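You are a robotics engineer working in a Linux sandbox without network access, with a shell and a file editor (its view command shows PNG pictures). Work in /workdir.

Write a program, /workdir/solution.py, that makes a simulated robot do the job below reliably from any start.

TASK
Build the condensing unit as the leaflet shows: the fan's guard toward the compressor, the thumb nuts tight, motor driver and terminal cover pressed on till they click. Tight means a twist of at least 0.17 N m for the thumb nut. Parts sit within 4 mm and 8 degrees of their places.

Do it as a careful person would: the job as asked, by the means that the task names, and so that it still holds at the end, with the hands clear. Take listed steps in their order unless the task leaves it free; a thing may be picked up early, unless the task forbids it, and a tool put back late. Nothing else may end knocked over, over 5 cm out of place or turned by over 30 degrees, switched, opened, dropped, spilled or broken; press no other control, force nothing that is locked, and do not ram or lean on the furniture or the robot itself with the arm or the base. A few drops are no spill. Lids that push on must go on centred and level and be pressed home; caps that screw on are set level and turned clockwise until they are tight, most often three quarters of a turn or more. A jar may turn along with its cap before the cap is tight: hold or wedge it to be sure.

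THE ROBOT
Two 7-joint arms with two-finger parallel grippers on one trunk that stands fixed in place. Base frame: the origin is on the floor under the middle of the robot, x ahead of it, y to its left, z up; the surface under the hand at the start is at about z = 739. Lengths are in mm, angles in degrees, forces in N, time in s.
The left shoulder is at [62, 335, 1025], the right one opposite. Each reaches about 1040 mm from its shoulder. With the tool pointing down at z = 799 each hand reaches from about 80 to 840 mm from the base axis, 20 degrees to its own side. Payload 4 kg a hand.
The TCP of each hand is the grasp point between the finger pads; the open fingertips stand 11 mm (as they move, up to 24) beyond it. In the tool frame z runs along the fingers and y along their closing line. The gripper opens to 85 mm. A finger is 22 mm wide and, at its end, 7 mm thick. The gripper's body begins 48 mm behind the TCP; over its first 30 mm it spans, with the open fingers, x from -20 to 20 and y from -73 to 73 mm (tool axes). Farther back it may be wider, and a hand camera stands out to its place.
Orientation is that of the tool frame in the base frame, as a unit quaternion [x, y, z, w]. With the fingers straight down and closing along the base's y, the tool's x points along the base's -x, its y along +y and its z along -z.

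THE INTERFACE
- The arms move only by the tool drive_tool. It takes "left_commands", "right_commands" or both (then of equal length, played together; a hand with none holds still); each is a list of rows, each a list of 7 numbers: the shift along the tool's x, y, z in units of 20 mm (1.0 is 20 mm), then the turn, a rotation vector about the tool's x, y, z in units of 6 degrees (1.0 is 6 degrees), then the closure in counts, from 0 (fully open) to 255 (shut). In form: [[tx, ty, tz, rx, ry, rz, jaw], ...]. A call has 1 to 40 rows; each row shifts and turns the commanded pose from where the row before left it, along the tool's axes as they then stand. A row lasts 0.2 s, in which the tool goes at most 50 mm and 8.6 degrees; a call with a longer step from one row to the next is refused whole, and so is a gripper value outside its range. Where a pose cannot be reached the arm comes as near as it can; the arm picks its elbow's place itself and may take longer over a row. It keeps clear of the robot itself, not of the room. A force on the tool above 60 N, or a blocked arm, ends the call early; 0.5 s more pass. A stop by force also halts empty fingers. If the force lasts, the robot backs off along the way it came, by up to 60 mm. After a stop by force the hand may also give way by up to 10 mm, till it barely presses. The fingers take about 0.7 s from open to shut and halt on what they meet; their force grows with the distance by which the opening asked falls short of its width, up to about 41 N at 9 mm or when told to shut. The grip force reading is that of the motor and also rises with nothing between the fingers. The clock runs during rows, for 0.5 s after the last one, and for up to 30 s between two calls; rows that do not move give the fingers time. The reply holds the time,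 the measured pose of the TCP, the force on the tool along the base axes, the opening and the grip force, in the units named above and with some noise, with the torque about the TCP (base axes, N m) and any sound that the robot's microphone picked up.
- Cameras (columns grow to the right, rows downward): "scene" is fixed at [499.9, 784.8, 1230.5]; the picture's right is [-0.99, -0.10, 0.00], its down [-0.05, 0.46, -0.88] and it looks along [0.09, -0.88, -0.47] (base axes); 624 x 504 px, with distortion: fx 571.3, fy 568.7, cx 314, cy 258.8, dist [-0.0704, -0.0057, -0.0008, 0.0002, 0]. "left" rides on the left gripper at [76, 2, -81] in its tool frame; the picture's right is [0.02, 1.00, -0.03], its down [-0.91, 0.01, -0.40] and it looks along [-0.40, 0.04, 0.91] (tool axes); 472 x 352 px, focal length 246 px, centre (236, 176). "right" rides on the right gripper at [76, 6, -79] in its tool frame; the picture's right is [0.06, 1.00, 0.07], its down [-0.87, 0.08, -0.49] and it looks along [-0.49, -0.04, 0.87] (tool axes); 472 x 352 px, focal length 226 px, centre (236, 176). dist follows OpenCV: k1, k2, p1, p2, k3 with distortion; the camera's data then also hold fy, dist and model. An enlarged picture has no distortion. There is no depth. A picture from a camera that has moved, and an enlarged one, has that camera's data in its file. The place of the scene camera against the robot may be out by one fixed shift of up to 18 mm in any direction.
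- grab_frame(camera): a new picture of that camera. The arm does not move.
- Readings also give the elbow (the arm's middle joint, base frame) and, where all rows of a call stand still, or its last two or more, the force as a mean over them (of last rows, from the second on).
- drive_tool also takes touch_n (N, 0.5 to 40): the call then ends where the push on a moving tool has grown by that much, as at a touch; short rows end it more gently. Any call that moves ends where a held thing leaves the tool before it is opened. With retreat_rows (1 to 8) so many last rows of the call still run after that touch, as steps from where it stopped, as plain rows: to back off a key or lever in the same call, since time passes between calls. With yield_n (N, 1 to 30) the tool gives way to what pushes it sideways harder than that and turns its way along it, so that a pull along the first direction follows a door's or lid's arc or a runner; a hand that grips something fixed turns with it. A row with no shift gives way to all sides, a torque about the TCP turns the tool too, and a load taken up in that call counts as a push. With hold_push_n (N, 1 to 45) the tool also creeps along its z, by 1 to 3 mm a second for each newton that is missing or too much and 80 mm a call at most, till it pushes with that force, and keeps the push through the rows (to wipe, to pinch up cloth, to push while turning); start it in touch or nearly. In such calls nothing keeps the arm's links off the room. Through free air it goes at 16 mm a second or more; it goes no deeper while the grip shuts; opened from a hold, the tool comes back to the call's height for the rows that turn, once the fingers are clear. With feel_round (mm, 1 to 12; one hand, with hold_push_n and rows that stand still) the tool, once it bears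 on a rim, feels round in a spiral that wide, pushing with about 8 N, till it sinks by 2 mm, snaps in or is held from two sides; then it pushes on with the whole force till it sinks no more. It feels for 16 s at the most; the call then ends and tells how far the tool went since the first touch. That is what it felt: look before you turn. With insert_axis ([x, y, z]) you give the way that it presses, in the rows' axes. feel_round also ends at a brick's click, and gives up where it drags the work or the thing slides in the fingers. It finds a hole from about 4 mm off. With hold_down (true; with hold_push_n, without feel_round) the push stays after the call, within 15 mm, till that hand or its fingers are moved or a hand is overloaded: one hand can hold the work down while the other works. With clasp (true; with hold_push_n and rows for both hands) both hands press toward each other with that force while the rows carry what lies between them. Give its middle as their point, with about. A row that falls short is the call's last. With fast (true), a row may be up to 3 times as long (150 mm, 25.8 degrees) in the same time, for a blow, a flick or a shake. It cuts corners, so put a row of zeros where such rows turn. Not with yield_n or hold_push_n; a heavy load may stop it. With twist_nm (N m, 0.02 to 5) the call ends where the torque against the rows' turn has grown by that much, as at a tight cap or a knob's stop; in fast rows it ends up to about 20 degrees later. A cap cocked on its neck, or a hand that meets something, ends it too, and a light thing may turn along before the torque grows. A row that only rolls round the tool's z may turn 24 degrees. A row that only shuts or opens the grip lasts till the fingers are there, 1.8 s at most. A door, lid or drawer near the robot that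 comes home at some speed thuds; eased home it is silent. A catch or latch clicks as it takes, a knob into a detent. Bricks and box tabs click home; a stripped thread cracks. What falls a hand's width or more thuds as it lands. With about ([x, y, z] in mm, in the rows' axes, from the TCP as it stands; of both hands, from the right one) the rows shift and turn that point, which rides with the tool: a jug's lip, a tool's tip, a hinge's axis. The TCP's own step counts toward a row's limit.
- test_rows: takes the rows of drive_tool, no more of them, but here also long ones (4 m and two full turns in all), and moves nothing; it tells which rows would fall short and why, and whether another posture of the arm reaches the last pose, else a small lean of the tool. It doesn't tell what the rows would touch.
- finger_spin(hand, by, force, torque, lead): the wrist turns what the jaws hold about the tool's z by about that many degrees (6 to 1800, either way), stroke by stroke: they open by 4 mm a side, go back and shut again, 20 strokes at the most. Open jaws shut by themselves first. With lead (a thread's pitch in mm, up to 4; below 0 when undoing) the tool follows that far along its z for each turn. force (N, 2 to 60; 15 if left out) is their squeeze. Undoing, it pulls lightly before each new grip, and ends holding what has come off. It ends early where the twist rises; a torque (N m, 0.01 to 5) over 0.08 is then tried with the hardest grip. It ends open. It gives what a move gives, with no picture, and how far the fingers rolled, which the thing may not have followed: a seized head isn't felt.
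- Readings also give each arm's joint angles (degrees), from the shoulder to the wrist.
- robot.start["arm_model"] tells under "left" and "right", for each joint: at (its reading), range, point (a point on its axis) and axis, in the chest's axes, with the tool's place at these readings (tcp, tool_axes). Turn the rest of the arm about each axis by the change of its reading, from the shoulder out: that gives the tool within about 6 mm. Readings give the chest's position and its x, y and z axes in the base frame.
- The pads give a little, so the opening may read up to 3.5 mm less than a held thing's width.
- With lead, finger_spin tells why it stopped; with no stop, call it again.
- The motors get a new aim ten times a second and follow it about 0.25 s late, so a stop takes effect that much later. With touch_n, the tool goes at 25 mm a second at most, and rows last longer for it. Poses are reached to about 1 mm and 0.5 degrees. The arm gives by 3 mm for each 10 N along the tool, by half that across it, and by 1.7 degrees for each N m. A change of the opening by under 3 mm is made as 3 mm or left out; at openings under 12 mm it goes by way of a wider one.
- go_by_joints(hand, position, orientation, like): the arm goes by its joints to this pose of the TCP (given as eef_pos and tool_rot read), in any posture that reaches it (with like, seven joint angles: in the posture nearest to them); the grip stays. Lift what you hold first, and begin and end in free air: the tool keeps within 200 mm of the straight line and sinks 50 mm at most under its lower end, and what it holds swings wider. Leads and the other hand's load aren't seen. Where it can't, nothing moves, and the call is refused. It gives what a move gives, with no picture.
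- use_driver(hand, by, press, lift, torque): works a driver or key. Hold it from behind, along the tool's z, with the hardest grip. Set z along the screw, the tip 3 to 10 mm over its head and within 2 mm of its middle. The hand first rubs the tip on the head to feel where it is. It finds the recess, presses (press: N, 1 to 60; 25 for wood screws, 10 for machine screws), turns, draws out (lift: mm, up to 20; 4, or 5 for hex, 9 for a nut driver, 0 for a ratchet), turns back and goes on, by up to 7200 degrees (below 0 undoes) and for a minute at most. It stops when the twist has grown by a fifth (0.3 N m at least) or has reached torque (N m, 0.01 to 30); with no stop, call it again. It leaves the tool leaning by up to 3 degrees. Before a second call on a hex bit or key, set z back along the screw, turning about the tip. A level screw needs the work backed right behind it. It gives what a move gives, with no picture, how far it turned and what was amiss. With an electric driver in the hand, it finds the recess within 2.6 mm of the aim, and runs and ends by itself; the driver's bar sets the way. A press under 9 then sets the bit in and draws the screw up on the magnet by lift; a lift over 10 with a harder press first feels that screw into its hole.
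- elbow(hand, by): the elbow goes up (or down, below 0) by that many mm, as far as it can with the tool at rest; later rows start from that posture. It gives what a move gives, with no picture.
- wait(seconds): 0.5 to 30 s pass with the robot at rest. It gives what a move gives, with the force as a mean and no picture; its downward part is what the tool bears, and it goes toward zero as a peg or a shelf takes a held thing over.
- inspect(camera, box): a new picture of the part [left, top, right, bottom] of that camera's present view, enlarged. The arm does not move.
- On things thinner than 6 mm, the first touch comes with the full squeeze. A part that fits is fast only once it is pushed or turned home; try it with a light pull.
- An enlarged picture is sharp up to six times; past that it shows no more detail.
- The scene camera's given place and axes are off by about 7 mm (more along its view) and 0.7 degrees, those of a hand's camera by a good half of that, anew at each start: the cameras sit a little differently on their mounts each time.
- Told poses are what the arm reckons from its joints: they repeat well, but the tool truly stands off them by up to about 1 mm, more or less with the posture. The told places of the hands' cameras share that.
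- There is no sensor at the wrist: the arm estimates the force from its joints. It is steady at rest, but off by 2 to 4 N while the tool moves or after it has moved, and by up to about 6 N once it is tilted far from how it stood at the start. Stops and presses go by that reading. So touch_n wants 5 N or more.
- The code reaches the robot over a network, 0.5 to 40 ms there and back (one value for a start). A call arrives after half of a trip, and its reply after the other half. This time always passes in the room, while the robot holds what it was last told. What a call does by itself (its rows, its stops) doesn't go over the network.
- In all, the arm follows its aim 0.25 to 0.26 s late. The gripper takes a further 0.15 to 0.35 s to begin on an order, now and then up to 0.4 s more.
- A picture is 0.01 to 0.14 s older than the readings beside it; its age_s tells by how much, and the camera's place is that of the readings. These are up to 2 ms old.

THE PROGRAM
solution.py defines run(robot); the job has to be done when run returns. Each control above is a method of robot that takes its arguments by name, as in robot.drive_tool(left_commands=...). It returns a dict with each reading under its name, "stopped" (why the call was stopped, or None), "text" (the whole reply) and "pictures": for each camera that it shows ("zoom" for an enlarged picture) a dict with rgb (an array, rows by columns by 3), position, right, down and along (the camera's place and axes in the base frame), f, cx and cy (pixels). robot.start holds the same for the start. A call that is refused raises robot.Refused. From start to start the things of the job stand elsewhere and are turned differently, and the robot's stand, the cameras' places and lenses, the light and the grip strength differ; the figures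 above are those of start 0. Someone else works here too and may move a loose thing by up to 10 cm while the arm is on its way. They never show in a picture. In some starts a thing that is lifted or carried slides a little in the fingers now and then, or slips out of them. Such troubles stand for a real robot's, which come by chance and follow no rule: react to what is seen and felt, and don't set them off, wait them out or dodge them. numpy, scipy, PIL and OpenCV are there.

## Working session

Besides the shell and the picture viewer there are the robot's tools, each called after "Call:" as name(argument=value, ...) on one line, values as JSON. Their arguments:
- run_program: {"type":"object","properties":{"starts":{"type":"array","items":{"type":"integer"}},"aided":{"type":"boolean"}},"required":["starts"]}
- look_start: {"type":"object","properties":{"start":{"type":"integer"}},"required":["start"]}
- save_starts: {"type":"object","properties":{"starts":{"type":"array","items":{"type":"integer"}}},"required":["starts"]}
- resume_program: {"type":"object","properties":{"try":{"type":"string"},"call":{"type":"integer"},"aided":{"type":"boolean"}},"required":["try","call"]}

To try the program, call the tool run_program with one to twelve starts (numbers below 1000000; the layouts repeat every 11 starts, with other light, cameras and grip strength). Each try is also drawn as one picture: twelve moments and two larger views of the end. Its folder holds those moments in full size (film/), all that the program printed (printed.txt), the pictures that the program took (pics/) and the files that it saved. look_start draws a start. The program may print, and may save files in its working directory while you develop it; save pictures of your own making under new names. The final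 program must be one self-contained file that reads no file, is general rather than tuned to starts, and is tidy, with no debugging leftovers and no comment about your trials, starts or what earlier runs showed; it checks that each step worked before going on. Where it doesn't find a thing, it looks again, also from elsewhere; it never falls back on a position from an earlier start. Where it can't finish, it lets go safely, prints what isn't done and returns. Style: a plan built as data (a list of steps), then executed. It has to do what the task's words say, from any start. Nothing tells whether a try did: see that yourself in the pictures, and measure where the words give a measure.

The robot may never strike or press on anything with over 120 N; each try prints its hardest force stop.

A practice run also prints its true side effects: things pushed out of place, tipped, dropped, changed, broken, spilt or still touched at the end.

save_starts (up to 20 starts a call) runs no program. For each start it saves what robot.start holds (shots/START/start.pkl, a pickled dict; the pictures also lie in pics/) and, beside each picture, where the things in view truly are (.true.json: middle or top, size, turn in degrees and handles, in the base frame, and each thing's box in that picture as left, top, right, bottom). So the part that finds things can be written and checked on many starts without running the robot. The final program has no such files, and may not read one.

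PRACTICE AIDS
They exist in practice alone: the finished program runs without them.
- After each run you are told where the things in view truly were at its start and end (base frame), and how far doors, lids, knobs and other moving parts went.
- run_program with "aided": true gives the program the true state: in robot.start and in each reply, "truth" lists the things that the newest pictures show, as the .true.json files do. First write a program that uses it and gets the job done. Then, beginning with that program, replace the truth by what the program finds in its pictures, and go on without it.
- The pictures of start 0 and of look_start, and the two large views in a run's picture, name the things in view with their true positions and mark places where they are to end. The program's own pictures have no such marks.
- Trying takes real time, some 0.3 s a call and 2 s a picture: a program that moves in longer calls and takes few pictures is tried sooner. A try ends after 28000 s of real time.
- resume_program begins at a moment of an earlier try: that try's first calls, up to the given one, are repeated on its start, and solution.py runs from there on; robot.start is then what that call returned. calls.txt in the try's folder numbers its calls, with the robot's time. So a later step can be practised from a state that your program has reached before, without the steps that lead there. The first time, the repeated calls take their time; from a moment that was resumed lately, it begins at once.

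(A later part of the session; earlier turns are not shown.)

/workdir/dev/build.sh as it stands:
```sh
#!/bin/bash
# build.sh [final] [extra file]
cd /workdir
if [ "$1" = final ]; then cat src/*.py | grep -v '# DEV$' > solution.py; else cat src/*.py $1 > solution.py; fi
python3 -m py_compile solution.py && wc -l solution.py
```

```bash
cd /workdir && cat src/40_arm.py src/50_bench.py | grep -v '# DEV$'
```

```text
# ---------------------------------------------------------------- an arm

EASY_MOMENT = 33.8      # N m that a shoulder lifts briskly, the arm's own weight included


def pointing(at, bearing, tilt=0.0, lean=0.0):
    """The tool pointing down with its camera toward the bearing; tilt swings the fingers that way too."""
    return pose(at, bearing, roll=lean) @ pose(pitch=-tilt, roll=180)


def backed(tool, by):
    return tool @ pose((0, 0, -by))


def apart(tool, other):
    """How far two tool frames are apart; a degree counts as 4 mm."""
    return norm(untwist(inv(tool) @ other) * (1, 1, 1, 4, 4, 4))


class Arm:
    """One arm with its gripper and its camera."""

    def __init__(self, robot, name):
        self.robot, self.name = robot, name
        self.side = 1 if name == "left" else -1
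        model = robot.start["arm_model"][name]
        joints = np.array([*model["point"], model["tcp"]])
        self.shoulder = np.r_[joints[0, :2], joints[1, 2]] + robot.start["chest position"]
        self.upper, self.fore, self.hand = (norm(joints[k + 2] - joints[k]) for k in (1, 3, 5))
        self.home = pointing(self.shoulder + (330, 130 * self.side, 0), 20 * self.side)
        self.opening = WIDE
        self.load, self.hold = None, np.eye(4)
        self.clicked = False
        self.note(robot.start)
        picture = self.robot.grab_frame(camera=name)["pictures"][name]
        self.lens = View(picture)
        self.mount = inv(self.tool) @ self.lens.frame
        self.correction = np.eye(4)
        self.views = []

    def note(self, reply):
        self.reply = reply
        self.tool = pose(reply[self.name + "_eef_pos"])
        self.tool[:3, :3] = Rotation.from_quat(reply[self.name + "_tool_rot"]).as_matrix()
        self.gap = reply[self.name + "_finger_gap"]
        self.force = np.array(reply[self.name + "_ft_force"])
        self.torque = np.array(reply[self.name + "_wrist_torque"])
        self.clicked |= bool(re.search("heard.*(snap|click)", reply["text"]))
        if self.load:
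            self.load.frame = self.tool @ self.hold
        return reply

    @property
    def grips(self):
        return self.reply[self.name + "_finger_force"] > 4 and self.gap > self.opening + 1

    @property
    def wound(self):
        """Whether the joints have strayed far from the posture with the elbow up."""
        return np.abs(self.reply[self.name + "_joint angles"] - self.posture(self.tool)).max() > 35

    @property
    def at_home(self):
        return apart(self.tool, self.home) < 30 and not self.wound

    def take(self, thing):
        """From now on the thing rides with the tool."""
        self.load, self.hold = thing, inv(self.tool) @ thing.frame

    def vantage(self, place, height=300.0, lean=0.0):
        """A tool frame from which the camera looks down on a place, past the fingers; with a lean, from one side."""
        way = (place - self.shoulder) * (1, 1, 0)
        out = np.clip(norm(way) - 0.4 * height, 450, 800)
        return pose(place, heading(way), roll=lean) @ pointing((out - norm(way), 0, height), 0, 38)

    def wrist(self, tools):
        return tools[..., :3, 3] - self.hand * tools[..., :3, 2] - self.shoulder

    def posture(self, tools):
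        """The joint angles that give these tool frames with the elbow up."""
        tools = np.reshape(tools, (-1, 4, 4))
        wrist = self.wrist(tools)
        span = np.linalg.norm(wrist, axis=1)
        bend = np.arccos(np.clip((span ** 2 - self.upper ** 2 - self.fore ** 2) / (2 * self.upper * self.fore), -1, 1))
        turn = np.arctan2(wrist[:, 1], wrist[:, 0])
        dip = np.arccos(wrist[:, 2] / span) - np.arctan2(np.sin(bend), self.upper / self.fore + np.cos(bend))
        m = Rotation.from_euler("ZY", np.c_[turn, dip + bend]).inv().as_matrix() @ tools[:, :3, :3]
        angles = np.c_[-turn, dip, 0 * dip, bend, np.arctan2(m[:, 1, 2], m[:, 0, 2]),
                       np.arccos(np.clip(m[:, 2, 2], -1, 1)), np.arctan2(-m[:, 2, 1], m[:, 2, 0])]
        return np.degrees(angles) * self.side ** np.arange(1, 8)

    def strain(self, tools, weight=0.0):
        """How awkward each tool frame is with a load of that weight (N): 0 if easy, infinite if out of reach."""
        tools = np.reshape(tools, (-1, 4, 4))
        _, dip, _, bend, swivel, wrist, roll = np.abs(self.posture(tools)).T
        out = np.linalg.norm(tools[:, :2, 3] - self.shoulder[:2], axis=1) / 1000
        moment = 16.4 * np.sin(np.radians(dip)) + 6.1 * np.sin(np.radians(dip + bend)) + (11.9 + weight) * out
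        strain = np.maximum([(36 - bend) / 6, (25 - wrist) / 6, 3 * (moment - EASY_MOMENT)], 0).sum(0)
        able = (bend > 18) & (bend < 140) & (wrist > 10) & (wrist < 114) & (roll < 160) & (swivel < 120)
        return np.where(able, strain + (roll / 110) ** 2, np.inf)

    def within_reach(self, tool):
        """The tool frame, drawn toward the shoulder as far as the elbow and the wrist need it."""
        tools = np.tile(tool, (200, 1, 1))
        tools[:, :3, 3] -= np.outer(2 * np.arange(200), unit(self.wrist(tool) * (1, 1, 0)))
        bend, wrist = self.posture(tools)[:, [3, 5]].T
        return tools[np.argmax((bend > 18) & (wrist < 114))]

    def swing(self, start, goal):
        """Tool frames from start to goal, in which the wrist stays within its range.

        The load, or else the wrist, goes straight. The hand rights itself on the way if that suits the arm better.
        """
        def way(righting):
            angle = abs(last - first) + norm(tilts[1] - tilts[0]) + righting * norm(tilts[0] + tilts[1]) / 4
            tools = []
            for t in np.linspace(0, 1, int(norm(ends[1] - ends[0]) / 25 + angle / 8) + 2):
                tilt = (tilts[0] + t * (tilts[1] - tilts[0])) * max(1 - righting * t * (1 - t), 0)
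                tool = pointing((0, 0, 0), first + t * (last - first)) @ twist(tilt)
                tool[:3, 3] = (start + t * (goal - start))[:3, 3]
                if not self.load:
                    tool[:2, 3] = (self.shoulder + ends[0] + t * (ends[1] - ends[0]) + self.hand * tool[:3, 2])[:2]
                tools.append(tool)
            drawn = np.array([self.within_reach(tool) for tool in tools])
            excess = np.abs(self.posture(drawn)[:, [4, 6]]) - (125, 165)
            return 5 * righting + np.abs(drawn - tools).max() + 10 * excess.max(initial=0), np.array(tools)

        def bearing(tool):
            """Where the camera is, counted on past a half turn if the wrist is rolled that far."""
            guess = heading(self.wrist(tool)) - self.side * self.posture(tool)[0, [4, 6]].sum()
            return guess + wrap(heading(tool[:3, 0]) - guess)

        ends, first, last = [self.wrist(start), self.wrist(goal)], bearing(start), bearing(goal)
        tilts = [untwist(inv(pointing(tool[:3, 3], bearing(tool))) @ tool) for tool in (start, goal)]
        return min(map(way, (0, 4, 8)), key=itemgetter(0))[1]

    def row(self, step=np.zeros(6)):
        return [float(x) for x in (*step[:3] / 20, *step[3:] / 6, np.clip(3 * (WIDE - self.opening), 0, 255))]

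    def drive(self, rows, **options):
        """Plays the rows; tells whether they ran through, without a stop and without falling short."""
        for first in range(0, len(rows), 40):
            self.note(self.robot.drive_tool(**{self.name + "_commands": rows[first:first + 40]}, **options))
            if self.reply["stopped"] or "out of reach" in self.reply["text"]:
                return False
        return True

    def move(self, *tools, pace=40.0, rest=0, **options):
        """Goes through the tool frames at `pace` mm a row; tells whether it got there, or nearly, without a stop."""
        rows, here = [], self.tool
        for tool in tools:
            whole, start = untwist(inv(here) @ tool), here
            count = int(max(norm(whole[:3]) / pace, norm(whole[3:]) / min(8.3, pace))) + 1
            for k in range(count):
                there = start @ twist(whole * (k + 1) / count)
                rows.append(self.row(untwist(inv(here) @ there)))
                here = there
        if self.drive(rows + [self.row()] * rest, **options):
            return True
        return not self.reply["stopped"] and apart(self.tool, here) < 30

    def rest(self, rows=2):
        self.drive([self.row()] * rows)

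    def set_opening(self, opening):
        self.opening = float(np.clip(opening, 0, WIDE))
        self.rest(2)

    def unwind(self):
        """Goes home by the joints, which leaves the elbow up and the wrist in the middle of its range."""
        self.note(self.robot.go_by_joints(
            hand=self.name, position=self.home[:3, 3].tolist(), like=self.posture(self.home)[0].tolist(),
            orientation=Rotation.from_matrix(self.home[:3, :3]).as_quat().tolist()))

    def look(self, points=None, margin=8.0):
        """A view enlarged round the points, or the camera's whole view."""
        self.lens.frame = self.tool @ self.mount @ self.correction
        size = self.lens.size
        middle = half = size / 2
        if points is not None:
            pixels = self.lens.project(points)
            border = margin * self.lens.f / self.lens.depth(points).mean()
            low, high = np.clip([pixels.min(0) - border, pixels.max(0) + border], 0, size)
            half = half * max(((high - low) / size).max(), 1 / 6)
            middle = np.clip((low + high) / 2, half, size - half)
        box = np.rint([*middle - half, *middle + half]).astype(int).tolist()
        picture = self.robot.inspect(camera=self.name, box=box)["pictures"]["zoom"]
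        return View(picture, self.correction, [(fingers_mesh(round(self.gap)), self.tool)])

    def clear_view(self, tool, place):
        """The tool frame, shifted on its level till the camera sees a place past the fingers and their load."""
        def cost(shifted):
            return norm(shifted - tool) + 1.5 * norm((shifted @ self.mount)[:2, 3] - place[:2])

        ring = lathe([(6, 0), (16, 0)], "", pose(place), 8)[0].reshape(-1, 3)
        solids = [(fingers_mesh(round(self.gap)), np.eye(4)), (self.load.kind.mesh, self.hold)]
        tools = sorted((pose((x, y, 0)) @ tool for x, y in itertools.product(range(-160, 161, 20), repeat=2)), key=cost)
        self.lens.frame = self.mount
        return next((shifted for shifted, strain in zip(tools, self.strain(tools))
                     if np.isfinite(strain) and self.lens.shows(carry(inv(shifted), ring), solids).all()), tool)

    def look_at_pads(self):
        """Views of the two finger pads, in the tool's frame."""
        corners = np.array(list(itertools.product((-11, 11), (self.gap / 2, self.gap / 2 + 7), (-27, 12))))
        views = [self.look(carry(self.tool, corners * (1, side, 1)), 10) for side in (-1, 1)]
        for view in views:
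            view.frame = inv(self.tool) @ view.frame
            view.covers = [(fingers_mesh(round(self.gap), pads=False), np.eye(4))]
        return views

    def correct(self, change):
        """Moves the camera on the hand, in the views that are kept too."""
        self.correction = self.correction @ change
        for view in self.views:
            view.frame = view.frame @ change

    def calibrate(self, views):
        """Finds how the camera really sits on the hand, from where it sees the finger pads."""
        pads, camera = pads_mesh(self.gap), self.mount
        best = 0.6, np.eye(4)
        for shift in itertools.product((0, -5, 5), repeat=3):
            seen = camera @ pose(shift) @ inv(camera)
            seen = fit(pads, seen, views, [], (6, 6, 6, 0.3, 0.3, 0.3, 0), (4, 3, 2, 1.5, 1), camera)
            seen = fit(pads, seen, views, [], (3, 3, 3, 2, 2, 2, 0), (1, 0.5, 0.3, 0.2, 0.1), camera)
            best = max(best, (support(pads, seen, views, []), seen), key=itemgetter(0))
            if best[0] > 0.88:
                break
        self.correct(inv(camera) @ inv(best[1]) @ camera)


# ---------------------------------------------------------------- what stands on the bench

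PROOF = 0.55    # the share of a thing's edges that has to show
# How far a thing may have sunk, shifted and swung in the fingers, the likeliest first, and how long that is tried.
SLIDES = [((0, 1.5, 3, 4.5), [0], [0], 6),
          (range(0, 25, 2), [0], (0, -5, 5), 15),
          (range(0, 28, 3), range(-12, 13, 3), [0], 15),
          ((0, 4), [0], range(-90, 90, 4), 30)]


@dataclass(eq=False)
class Thing:
    kind: Kind
    frame: np.ndarray       # with the scale
    seat: object = None     # where it sits in the unit
    fast: bool = False      # clicked home or screwed tight
    astray: bool = False    # its frame is not to be trusted

    @property
    def at(self):
        return self.frame[:3, 3]

    @property
    def middle(self):
        return carry(self.frame, self.kind.mesh.middle)

    @property
    def points(self):
        return carry(self.frame, self.kind.points)

    @property
    def corners(self):
        return carry(self.frame, self.kind.mesh.corners)


class Bench:
    """Where everything is, and how the arms get about among it."""

    def __init__(self, robot):
        self.arms = [Arm(robot, name) for name in ("left", "right")]
        self.level, self.scale = 739.0, None
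        self.things = []
        self.ground = []                    # places where things have stood
        self.clues = defaultdict(list)      # for each kind of part: a place, a radius, and the odds that one is there

    def add(self, kind, frame):
        self.things.append(Thing(kind, frame))
        self.ground.append(self.things[-1].middle[:2])
        return self.things[-1]

    def all(self, kind):
        return [thing for thing in self.things if thing.kind is kind]

    def first(self, kind):
        if not self.all(kind):
            raise Trouble(f"the {kind.name} was not found")
        return self.all(kind)[0]

    def solids(self, *but):
        return [(thing.kind.mesh, thing.frame) for thing in self.things if thing not in but]

    def obstacles(self, *but):
        return np.concatenate([[(0, 0, self.level)]] + [thing.points for thing in self.things if thing not in but])

    def free_spots(self, thing, stance):
        """Places on the bench with room for a thing in that stance and for the fingers, the handiest first."""
        pan = self.first(PAN)
        hull = cv2.convexHull(np.array([*self.ground, *pan.corners[:, :2] * 0.8 + pan.at[:2] * 0.2], np.float32))
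        spots = np.array([(x, y, self.level) for x in range(300, 1000, 20) for y in range(-1000, 1000, 20)
                          if cv2.pointPolygonTest(hull, (x, y), True) > 15])
        radius = np.linalg.norm(carry(stance, thing.kind.points)[:, :2], axis=1).max()
        room = cKDTree(self.obstacles(thing)[:, :2]).query(spots[:, :2])[0] - radius
        near, onward, *out = (np.linalg.norm((spots - place)[:, :2], axis=1)
                              for place in (thing.middle, pan.at, *[arm.shoulder for arm in self.arms]))
        costs = near + onward / 2 + 3 * np.maximum(np.min(out, 0) - 600, 0) + 5 * np.maximum(60 - room, 0)
        chosen = []
        for k in np.argsort(costs):
            if room[k] > 25 and all(norm(spots[k] - spot) > 50 for spot in chosen):
                chosen.append(spots[k])
        return chosen

    def shift(self, thing, frame):
        """Notes a thing's new frame; the pan takes along what is built on it."""
        change = frame @ inv(thing.frame)
        for other in self.things:
            if other is thing or (other.seat and thing.kind is PAN):
                other.frame = change @ other.frame

    def skyline(self, arm):
        """A function that tells how high a tool frame has to be for the hand and its load to clear everything."""
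        def cells(points):
            return tuple(np.clip(points[:, :2] // 10 + 150, 0, 299).astype(int).T)

        def height(tool):
            placed = carry(tool, body)
            return tool[2, 3] + (tops[cells(placed)] - placed[:, 2]).max() + (20 if arm.load else 45)

        obstacles, tops = self.obstacles(arm.load), np.full((300, 300), self.level)
        np.maximum.at(tops, cells(obstacles), obstacles[:, 2])
        tops = cv2.dilate(tops, cv2.getStructuringElement(cv2.MORPH_ELLIPSE, (7, 7)))
        body = hand_points(round(max(arm.gap, arm.opening)))
        if arm.load:
            body = np.r_[body, carry(arm.hold, arm.load.kind.points)]
        return height

    def route(self, arm, goal):
        """Tool frames up, and then across and down to the goal. A load is carried no higher than it has to be."""
        def at(tool, z):
            return arm.within_reach(raised(tool, z - tool[2, 3]))

        height, ends = self.skyline(arm), (arm.tool, goal)
        across = arm.swing(*ends)
        needs = np.array([max(tool[2, 3], height(tool), height(at(tool, height(tool)))) for tool in across])
        steps = np.abs(np.subtract.outer(*[np.arange(len(across))] * 2))
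        heights = (needs - (25 if arm.load else 6) * np.maximum(steps - 1, 0)).max(1)
        up, down = ([at(tool, z) for z in np.linspace(tool[2, 3], top, 4)] for tool, top in zip(ends, heights[[0, -1]]))
        return up[1:], [*map(at, across[1:], heights[1:]), *down[2::-1]]

    def travel(self, arm, goal):
        for other in self.arms:
            if other is not arm and not other.load:
                self.park(other)
        self.follow(arm, goal)

    def park(self, arm):
        """Brings an arm home. If its joints have strayed, they are set right high over the bench."""
        if not arm.at_home:
            with suppress(Trouble):
                self.follow(arm, arm.home)
        if not arm.at_home and arm.move(raised(arm.tool, max(self.level + 240 - arm.tool[2, 3], 0))):
            arm.unwind()

    def follow(self, arm, goal):
        """Takes the route to the goal, and a new one from wherever the arm falls short of it."""
        for _ in range(3):
            up, onward = self.route(arm, goal)
            legs = [up, onward] if arm.load and arm.load.kind.weight else [up + onward]
            if all(arm.move(*tools, pace=30 if arm.load else 45, rest=2) for tools in legs):
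                return
            if arm.reply["stopped"] or arm.load and not arm.grips:
                break
        raise Trouble(f"the {arm.name} arm was stopped on its way")

    def nearer_arm(self, place):
        return min(self.arms, key=lambda arm: norm(arm.shoulder - place))

    def overlook(self, place, height=300.0, slack=130.0, lean=0.0):
        """Brings the nearer arm's camera over a place, unless it is there already; gives that arm."""
        arm = self.nearer_arm(place)
        goal, arm.opening = arm.within_reach(arm.vantage(np.r_[place[:2], self.level], height, lean)), WIDE
        if apart(arm.tool, goal) > slack:
            self.travel(arm, goal)
        return arm

    def sight(self, arm, thing, radius=7.0, turn=2.0):
        """Measures a resting thing near where it was; tells whether it is there."""
        views, others = [arm.look(thing.corners, radius + 2)], self.solids(thing)
        share, frame = locate(thing.kind, [thing.frame], views, others, radius, turn)
        if share > PROOF:
            self.shift(thing, frame)
        return share > PROOF

    def sight_load(self, arm):
        """Measures how a thing lies in the fingers, in which it may have slid; tells whether it is there."""
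        thing = arm.load
        mesh, others = thing.kind.mesh, self.solids(thing)
        views, roll, slack = [arm.look(thing.corners, 5)], 0.5, (3, 0, 2, 0, 3, 0)
        if thing.kind.slender:
            peg = max(thing.kind.pegs, key=lambda peg: carry(arm.hold, peg)[0])
            views.append(arm.look(carry(thing.frame, [peg, peg + mesh.high * UP]), 15))
            roll, slack = 2, (3, 0.4, 2, 4, 3, 2)
        pivot = arm.tool @ pose((0, 0, fingertip(arm.gap) - 8))
        frame = fit(mesh, thing.frame, views, others, (2, 0.5, 0.15, roll, 1.5, 1.5, 0), pivot=pivot)
        share = support(mesh, frame, views, others)
        for *ways, rounds in SLIDES:
            slides = [raised(pivot @ pose((shift, 0, 0), pitch=swing) @ inv(pivot) @ thing.frame, -drop)
                      for drop, shift, swing in itertools.product(*ways)]
            slid = roam(mesh, slides, views, others, slack, rounds, pivot)
            if slid[0] > share + 0.06:
                share, frame = slid
            if share > 0.75:
                break
        if share < 0.63:    # it may also have rolled about its own axis
            pinch = carry(inv(thing.frame), pivot[:3, 3])
            rolls = [thing.frame @ pose(pinch, yaw) @ pose(-pinch) for yaw in range(-32, 33, 8)]
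            slides = [pivot @ pose(pitch=swing) @ inv(pivot) @ roll for swing in range(-90, 90, 5) for roll in rolls]
            slid = roam(mesh, slides, views, others, (4, 1, 4, 4, 4, 4), 60, pivot)
            share, frame = slid if slid[0] > 0.7 else (share, frame)
        if share > PROOF:
            thing.frame = frame
            arm.take(thing)
        return share > PROOF
```

```bash
cd /workdir && cat src/55_search.py src/60_grips.py | grep -v '# DEV$'
```

```text
# ---------------------------------------------------------------- finding things

STOCK = {PAN: 1, COMPRESSOR: 1, DRIVER: 1, RECEIVER: 1, FAN: 1, CONDENSER: 1, LIQUID_PIPE: 1, DISCHARGE_PIPE: 1,
         MOUNT: 3, COVER: 1, NUT: 3}
SMALL = (MOUNT, COVER, NUT)
BOARDED = (RECEIVER, CONDENSER, LIQUID_PIPE, DISCHARGE_PIPE)
POCKET = pose((0, 0, 6))
FLOORS = {PAN: [12], BOARD: [6, 15]}    # the heights at which parts rest on these
AREA = (230, -1030), (1100, 1030)
REACH = 950                             # from a shoulder


def lacking(bench, kind):
    return STOCK[kind] - len(bench.all(kind))


def survey(bench, bearings, out, calibrate=False):
    """Both arms look over the bench from high up."""
    for arm in bench.arms:
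        arm.views, pads = [], []
        for bearing in np.multiply(bearings, arm.side):
            bench.travel(arm, pointing(arm.shoulder + carry(pose(yaw=bearing), (out, 0, 70)), bearing, 38))
            arm.views.append(arm.look())
            pads += arm.look_at_pads() if calibrate else []
        if calibrate:
            arm.calibrate(pads)


def colour_map(bench):
    colours = ColourMap([view for arm in bench.arms for view in arm.views], bench.level, *AREA)
    colours.trim()
    return colours


def find_pan(bench):
    """Looks for the pan while its size isn't known; tells whether it was found."""
    for frame in colour_map(bench).candidates(PAN, [np.eye(4)], 6):
        views = [bench.overlook(frame[:3, 3]).look(carry(frame, PAN.mesh.corners), 45)]
        frames = [sized(turned(frame, flip + yaw), scale)
                  for flip in (0, 180) for yaw in np.linspace(-12, 12, 11) for scale in (0.92, 0.96, 1, 1.04, 1.08)]
        frames = [fit(PAN.mesh, frame, views, [], (5, 5, 0, 0, 0, 3, 3), (5, 3, 2, 1, 0.6))
                  for _, frame in seek(PAN.mesh, frames, views, [], 45, 5)[:6]]
        share, frame = best_of(PAN.mesh, frames, views, [])
        if share > 0.5:
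            bench.add(PAN, frame)
            return True
    return False


def triangulate(views, frame):
    """From a far and a near view of the pan: its frame, and the turn that would set the camera right."""
    frames = [fit(PAN.mesh, seek(PAN.mesh, [frame], [view], [], 8, 2)[0][1], [view], [], (5, 5, 9, 1, 1, 3, 0),
                  (3, 2, 1, 0.6, 0.4, 0.3)) for view in views]
    far, near = (carry(inv(rigid(seen)), view.eye)[2] for view, seen in zip(views, frames))
    drop = views[0].eye[2] - views[1].eye[2]
    ratio = drop / (far - near)
    places = [view.eye + ratio * (seen[:3, 3] - view.eye) for view, seen in zip(views, frames)]
    normal = unit(frames[0][:3, 2]) + unit(frames[1][:3, 2]) + 2 * unit(drop * UP + places[1] - places[0])
    return sized(pose(places[1], heading(frames[1][:, 0])), ratio * scale_of(frame)), np.cross(unit(normal), UP)


def gauge(bench):
    """Measures the size of the parts and the height of the bench, and levels both cameras by the pan."""
    pan, frames = bench.first(PAN), []
    for arm in sorted(bench.arms, key=lambda arm: norm(arm.shoulder - pan.at)):
        bench.travel(arm, arm.vantage(pan.at))
        arm.views.append(arm.look(pan.corners, 10))
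        if not arm.move(arm.vantage(pan.at, 140), rest=2):
            raise Trouble("something is in the way over the pan")
        arm.views.append(arm.look(pan.corners, 10))
        _, turn = triangulate(arm.views[-2:], pan.frame)
        camera, pivot = arm.views[-1].frame, pose(arm.tool[:3, 3])
        arm.correct(inv(camera) @ pivot @ twist([0, 0, 0, *np.degrees(turn)]) @ inv(pivot) @ camera)
        frames.append(triangulate(arm.views[-2:], pan.frame)[0])
        arm.move(arm.vantage(pan.at))
    mean = np.mean(frames, axis=0)
    bench.level, bench.scale = mean[2, 3], scale_of(mean)
    pan.frame = sized(pose(mean[:3, 3], heading(mean[:, 0])), bench.scale)


def ring_contrast(view, frame, others):
    """How clearly the bright rings of the guard show on the side of the fan that its x points to; 0.25 if unseen."""
    radii, angles = np.meshgrid((12, 21, 30, 39), np.radians(np.r_[-60:60:4, 120:240:4]))
    inner, ring, outer = (carry(frame, np.c_[np.full(r.size, 13.5), (r * np.cos(angles)).ravel(),
                                             46 + (r * np.sin(angles)).ravel()]) for r in (radii - 3, radii, radii + 3))
    shown = view.shows(ring, [(FAN.mesh, frame), *others])
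    ratio = (view.brightness(ring) + 20) / (np.maximum(view.brightness(inner), view.brightness(outer)) + 20)
    return ((ratio[shown] > 1.15).sum() + 5) / (shown.sum() + 20)


def find_guard(bench, fan):
    """Looks at both sides of the fan and turns its frame so that x points to the guard."""
    frames = [fan.frame, fan.frame @ pose(yaw=180)]
    views = [bench.overlook(fan.middle + 150 * frame[:3, 0], 240, 40).look(fan.corners) for frame in frames]
    contrasts = [ring_contrast(view, frame, bench.solids(fan)) for view, frame in zip(views, frames)]
    fan.frame = frames[np.argmax(contrasts)]


def find_board(bench, condenser):
    """The board that the condenser stands in."""
    frame = condenser.frame @ inv(POCKET)
    views = [bench.overlook(condenser.at).look(carry(frame, BOARD.mesh.corners), 15)]
    share, frame = locate(BOARD, [frame], views, bench.solids(), 16, 2)
    if share > 0.4:
        bench.add(BOARD, frame)


def note_find(bench, share, frame, kind):
    """Notes a part that is lacking, if enough of its edges show; tells whether it did."""
    known = any(norm(thing.middle - carry(frame, kind.mesh.middle)) < 8
                for rival in rivals(kind) for thing in bench.all(rival))
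    if share < 0.62 or known or not lacking(bench, kind):
        return False
    thing = bench.add(kind, frame)
    if kind is FAN:
        find_guard(bench, thing)
    if kind is CONDENSER and not bench.all(BOARD):
        find_board(bench, thing)
    return True


def rivals(kind):
    return SMALL if kind in SMALL else [kind]


def as_laid_out(bench, kind):
    return [kind.stance(bench.scale) @ (POCKET if kind in BOARDED else np.eye(4))]


def any_way(bench, kind, floors=(0, 12)):
    """The stances in which a part may have come to rest, at these heights over the bench."""
    rests = {UPRIGHT, *kind.rests}
    return [raised(kind.stance(bench.scale, *rest), floor) for rest in rests for floor in floors]


def floors_near(bench, place):
    """The heights of the bench, the pan and the widest tops round a place."""
    points, tops = bench.obstacles() - (*place[:2], bench.level), {}
    for x, y, z in sorted(points[np.linalg.norm(points[:, :2], axis=1) < 30].tolist(), key=itemgetter(2)):
        tops[x // 8, y // 8] = 4 * round(z / 4)
    return [0, 12] + [top for top, _ in Counter(top for top in tops.values() if top > 16).most_common(3)]


def glance(bench, kind, frame):
    """Takes a closer look where a part seems to stand as it was laid out, and notes what is there."""
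    views = [bench.overlook(frame[:3, 3]).look(carry(frame, kind.mesh.corners), 20)]
    frames = [turned(frame, yaw) for yaw in ((0, 120, 240) if kind is COMPRESSOR else [0])]
    best = max(((*locate(rival, frames, views, bench.solids(), 20, 18), rival) for rival in rivals(kind)),
               key=itemgetter(0))
    return note_find(bench, *best)


def settled(bench, kind, frame):
    """A frame that is nearly upright, or nearly on a floor, made just so."""
    middle = carry(frame, kind.mesh.middle)
    if tilt_of(frame) < 4:
        frame = sized(pose(middle, heading(frame[:, 0])), bench.scale) @ pose(-kind.mesh.middle)
    floors = [floor for base in FLOORS for thing in bench.all(base) for floor in FLOORS[base]
              if (np.abs(carry(inv(thing.frame), middle)) < base.mesh.high)[:2].all()]
    rise = min(bench.level + bench.scale * np.array([0, *floors]) - kind.bottom(frame), key=abs)
    return raised(frame, rise) if rise > -3 else frame


def lookalikes(bench, kind, frame):
    """Frames in which a part could be taken for one in this frame: turned over or, if it is small, any way."""
    middle = kind.mesh.middle
    if kind not in SMALL:
        return frame @ [pose(middle + z * UP, roll=180) for z in range(-12, 13, 2)] @ pose(-middle)
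    stances = pose((*carry(frame, middle)[:2], bench.level)) @ any_way(bench, kind)
    return [*frame @ pose(middle) @ ALL_ROUND @ pose(-middle), *stances]


def guess_by_edges(bench, kind, place, frames, views):
    stances = pose((*place[:2], bench.level)) @ any_way(bench, kind, floors_near(bench, place))
    found = [locate(kind, [frame], views, [], 24, turn)[1] for group, turn in ((frames, 8), (stances, 180))
             for frame in group]
    return sorted(found, key=lambda frame: support(kind.mesh, frame, views, [], bench.solids()))[-4:]


def guess_by_colour(bench, kind, place, frames, views):
    colours = ColourMap(views, bench.level, *AREA)
    colours.blank(bench.solids(*bench.all(BOARD)))
    stances = [pose((*place[:2], bench.level), yaw) @ stance
               for stance in any_way(bench, kind, [6]) for yaw in range(0, 360, 30)]
    return Likeness(colours, kind.mesh).climb(np.array(frames + stances))[:12]


def credible(bench, kind, frame, views):
    """Whether a fit lies on the bench and in view, and owes its support neither to known things nor to a pattern."""
    mesh, others = kind.mesh, bench.solids()
    chance = np.mean([support(mesh, pose((x, y, 0)) @ frame, views, others) for x in (-3, 3) for y in (-3, 3)])
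    return (support(mesh, frame, views, others) > chance + 0.2 and support(mesh, frame, views, [], others) > 0.4
            and kind.bottom(frame) > bench.level - 5
            and all(view.holds(view.project(carry(frame, mesh.middle)), 15) for view in views))


def work_out(bench, kind, place, frames, views):
    """How a part lies near a place, in one of the frames or any other way: (support, frame)."""
    mesh, others = kind.mesh, bench.solids()
    guesses = [roam(mesh, guess(bench, kind, place, frames, views), views, [], (4, 4, 5, 7, 7, 5), 12)[1]
               for guess in (guess_by_edges, guess_by_colour)]
    frame = max(guesses, key=lambda frame: support(mesh, frame, views, [], others))
    share, frame = roam(mesh, [frame, *lookalikes(bench, kind, frame)], views, [], (3, 3, 3, 12, 12, 12), 6, None, 3)
    half = mesh.high - mesh.middle
    for shift, radius in ((5, 14), (7, 0), (3, 14)):
        if 0.4 < share < 0.79 and shift < norm(half) / 2:
            turns = np.minimum(np.degrees(shift / np.sqrt(half @ half - half ** 2)), 2 * shift)
            pivot = rigid(frame @ pose(mesh.middle))
            share, frame = roam(mesh, [frame], views, [], (shift, shift, shift, *turns), 25, pivot, radius)
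    return credible(bench, kind, frame, views) * support(mesh, frame, views, others), settled(bench, kind, frame)


def examine(bench, kind, frame, follow=True):
    """Looks from three sides where a part may have come to rest, at or under a frame, and notes what is there.

    If it half fits somewhere near, it is looked at once more there.
    """
    place, radius = carry(frame, kind.mesh.middle), norm(kind.mesh.high - kind.mesh.middle)
    frames = [raised(frame, -drop) for drop in np.arange(0, min(kind.bottom(frame) - bench.level + 6, 90), 9)]
    ring = lathe([(radius + 15, 0)], "", pose((*place[:2], bench.level)), 8)[0][0]
    region = np.concatenate([ring, *[carry(frame, kind.mesh.corners) for frame in frames]])
    views = [bench.overlook(place, 260, 40, lean).look(region) for lean in (-24, 0, 24)]
    best = max(((*work_out(bench, rival, place, frames, views), rival) for rival in rivals(kind)
                if lacking(bench, rival)), key=itemgetter(0))
    return follow and 0.45 < best[0] < 0.72 and examine(bench, best[2], best[1], False) or note_find(bench, *best)


def odds_of(bench, colours, kind):
    """How likely a part is in each cell: more so near its old place, less so where it was looked for in vain."""
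    taken = [thing.middle for thing in bench.things if thing.kind not in (PAN, BOARD)]
    odds = colours.near([arm.shoulder for arm in bench.arms], REACH) * (1.0 - colours.near(taken, 15))
    for place, radius, factor in bench.clues[kind]:
        odds[colours.near([place], radius)] *= factor
    if kind in BOARDED and not bench.clues[kind]:
        odds *= 0.4 + 0.6 * colours.near([thing.at for thing in bench.things if thing.kind in BOARDED], 180)
    return odds


def search(bench, stances, check):
    """Checks for all that is lacking, where the arms' views show its colours."""
    colours = colour_map(bench)
    for kind in STOCK:
        if lacking(bench, kind):
            colours.blank(bench.solids(*bench.all(BOARD)))
            odds = odds_of(bench, colours, kind)
            for frame in colours.candidates(kind, stances(bench, kind), 4 + 2 * lacking(bench, kind), odds):
                if not check(bench, kind, frame) and check is examine:
                    bench.clues[kind].append((frame[:3, 3], 60, 0.75))
                if not lacking(bench, kind):
                    break
                odds[:] = odds_of(bench, colours, kind)


def comb(bench):
    """Looks over the whole bench anew, if anything is lacking."""
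    if any(lacking(bench, kind) for kind in STOCK):
        survey(bench, (55, 30, 5, -25), 600)
        search(bench, any_way, examine)


def prepare(bench):
    """Finds the pan, the measures and the parts."""
    bench.things = []
    for arm in bench.arms:
        arm.unwind()
    survey(bench, (45, 10, -25), 500, calibrate=True)
    if not find_pan(bench):
        survey(bench, (60, 30, 0, -30), 640)
        find_pan(bench)
    gauge(bench)
    search(bench, as_laid_out, glance)
    comb(bench)


def take_stock(bench, place):
    """Checks the things round a place, and looks for what is lacking: first there, then all over the bench."""
    pan = bench.first(PAN)
    arm = bench.overlook(pan.at)
    if not bench.sight(arm, pan):
        bench.sight(arm, pan, 110, 30)
    loose = [thing for thing in bench.things if thing.kind not in (PAN, BOARD) and not thing.fast
             and not (thing.seat and thing.seat.entry > 10) and (thing.astray or norm((thing.at - place)[:2]) < 250)]
    lost = [thing for thing in sorted(loose, key=lambda thing: thing.at[1])
            if thing.astray or not bench.sight(bench.overlook(thing.middle), thing)]
    bench.things = [thing for thing in bench.things if thing not in lost]
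    for thing in lost:
        bench.clues[thing.kind] = [(thing.middle, 150, 1.6)]
        examine(bench, thing.kind, thing.frame)
    for arm in bench.arms:
        arm.views = []
    if any(lacking(bench, kind) for kind in STOCK):
        for aside in ((-70, -130, 0), (60, 0, 0), (-70, 130, 0)):
            arm = bench.overlook(place + aside, slack=40)
            arm.views.append(arm.look())
        search(bench, any_way, examine)
    comb(bench)


# ---------------------------------------------------------------- choosing a grip

MEETING = 220   # the height over the bench at which one hand gives a part to the other
# How much wider than a part the fingers open, how far off the pads' middle they take it, and what that costs.
MANNERS = (16, 0, 0), (7, 0, 15), (7, 7, 20), (7, -7, 20)


@dataclass
class Grip:
    cost: float
    arm: Arm
    end: np.ndarray             # the frame that the thing is brought to
    turn: np.ndarray            # how it will be turned against that frame
    take: np.ndarray            # the tool's frame on the thing
    handle: Handle = None
    opening: float = WIDE       # of the fingers, as they go round it
    then: "Grip" = None         # with which the other hand takes it over

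    @property
    def has_slid(self):
        return norm(untwist(self.arm.hold @ self.take)) > 7


def grip_on(handle, scale, bearing, tilt, lean=0.0):
    """The tool's frame on a part that stands at the origin."""
    slant = np.radians(abs(wrap(tilt, 90)))
    beyond = (handle.depth * scale - 6.1 * np.sin(slant) - 4.9 * (1 - np.cos(slant))) / np.cos(slant)
    tool = pointing(np.multiply(handle.at, scale), bearing, tilt, lean)
    return backed(tool, fingertip(handle.width * scale) - min(beyond, 22))


@lru_cache(maxsize=None)
def holds_on(kind, number, scale, offset):
    """All the tool frames on one of a part's handles in which only the pads touch the part, at its nominal size."""
    handle = kind.handles[number]
    holds = [grip_on(handle, scale, *way) @ pose((offset, 0, 0))
             for way in itertools.product(handle.bearings, range(0, 360, 6), handle.leans)]
    holds = [hold for hold in holds if hand_clearance(hold, handle.width * scale + 8, kind.points * scale) > 1]
    return sized(pose(), 1 / scale) @ np.reshape(holds, (-1, 4, 4))


def lookout(tool, rise):
    """Where the hand waits and looks before it goes down to the tool frame."""
    return backed(raised(tool, rise), 45)


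class Access:
    """How well an arm gets at a thing in some frame, with each hold and each turn that leaves it looking the same."""

    def __init__(self, bench, arm, thing, frame, holds, gap, rise, beside=()):
        kind, self.arm, self.holds, self.gap, self.rise = thing.kind, arm, holds, gap, rise
        bottom, points = kind.bottom(frame), np.concatenate([bench.obstacles(thing), *beside])
        near = np.linalg.norm(points[:, :2] - frame[:2, 3], axis=1) < 400
        self.points = points[near & (points[:, 2] > min(bottom + 1.5, bench.level + 40))]
        self.tools = frame @ kind.turns @ holds[:, None]
        tools, body = self.tools.reshape(-1, 4, 4), hand_points(round(gap))
        heights = tools[:, 2, :3] @ body.T + tools[:, 2, 3:] - min(bottom, bench.level + 16)
        clear = (heights > np.where(body[:, 2] > -30, 1, 8)).all(1) & (tools[:, 2, 2] < -0.25)
        tools, weight = tools[clear], kind.weight * bench.scale ** 3
        costs = np.full(len(clear), np.inf)
        costs[clear] = np.maximum(arm.strain(tools, weight), arm.strain(raised(tools, rise), weight))
        costs[clear] += 10 * np.isinf(arm.strain(lookout(tools, rise)))
        if bottom < bench.level + MEETING - 30:
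            costs[clear] += 3.6 * np.arccos(np.minimum(-tools[:, 2, 2], 1)) + 2.5 * np.abs(tools[:, 2, 1])
        self.costs = costs.reshape(self.tools.shape[:2])
        self.least, self.turns = self.costs.min(1), {}

    def best_turn(self, hold):
        """For one of the holds: the least cost, now with the things round it, and that turn."""
        if hold not in self.turns:
            best = np.inf, 0
            for turn in np.argsort(self.costs[hold]):
                cost, tool = self.costs[hold, turn], self.tools[hold, turn]
                if cost < best[0] and hand_clearance(tool, self.gap, self.points) > 1.5:
                    stages = tool, backed(tool, 25), raised(tool, self.rise), lookout(tool, self.rise)
                    room = min(hand_clearance(stage, self.gap, self.points) for stage in stages)
                    best = min(best, (cost + (max(14 - room, 0) / 4) ** 2 if room > 1.5 else np.inf, turn))
            self.least[hold], self.turns[hold] = best
        return self.least[hold], self.turns[hold]


class Grips:
    """The ways to take a thing that is in some frame."""

    def __init__(self, bench, thing, frame, handles=(0,), arms=None):
        self.bench, self.thing, self.ways = bench, thing, []
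        for (play, offset, fee), number, arm in itertools.product(MANNERS, handles, arms or bench.arms):
            handle, holds = thing.kind.handles[number], holds_on(thing.kind, number, bench.scale, offset)
            gap = min(handle.width * bench.scale + play, WIDE)
            self.ways.append((fee + number, handle, Access(bench, arm, thing, frame, holds, gap, handle.lift)))

    def best(self, end, entry=10, beside=()):
        """The grip that suits best to bring it to a frame, clear of the further sets of points beside that; or None."""
        best, least = None, np.inf
        for fee, handle, here in self.ways:
            holds = np.flatnonzero(here.least + fee < least)
            if len(holds):
                there = Access(self.bench, here.arm, self.thing, end, here.holds[holds],
                               handle.width * self.bench.scale + 8, entry + 10, beside)
                for bound, k in sorted(zip(here.least[holds] + there.least + fee, itertools.count())):
                    if bound < least and here.best_turn(holds[k])[0] < least:
                        (taking, first), (putting, second) = here.best_turn(holds[k]), there.best_turn(k)
                        if taking + putting + fee < least:
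                            least, (first, second) = taking + putting + fee, self.thing.kind.turns[[first, second]]
                            take = first @ there.holds[k]
                            best = Grip(least, here.arm, end, second @ inv(first), take, handle, here.gap)
        return best


def keep_grip(bench, arm, end, entry=10):
    """The grip that an arm has on its load, if that can bring it to a frame; or None."""
    take = inv(arm.hold)
    cost, turn = Access(bench, arm, arm.load, end, take[None], arm.gap + 8, entry + 10).best_turn(0)
    return Grip(cost, arm, end, arm.load.kind.turns[turn], take) if np.isfinite(cost) else None
```

```bash
cd /workdir && dev/build.sh final && awk 'length>120' solution.py && grep -n "DEV\|dev(\|snap(\|truly\|Spy" solution.py; python3 -m pyflakes solution.py 2>/dev/null; sed -n 20,32p solution.py; cp solution.py dev/final_v5.py
```

```text
2215 solution.py
UP = np.array([0.0, 0.0, 1.0])


class Trouble(Exception):
    """A step did not go as it should."""


# ---------------------------------------------------------------- geometry

def pose(at=(0, 0, 0), yaw=0.0, pitch=0.0, roll=0.0):
    """A 4 x 4 frame: turned about z, then about its y, then about its x."""
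    angles = np.radians([yaw, pitch, roll])
    (cz, cy, cx), (sz, sy, sx) = np.cos(angles), np.sin(angles)
```

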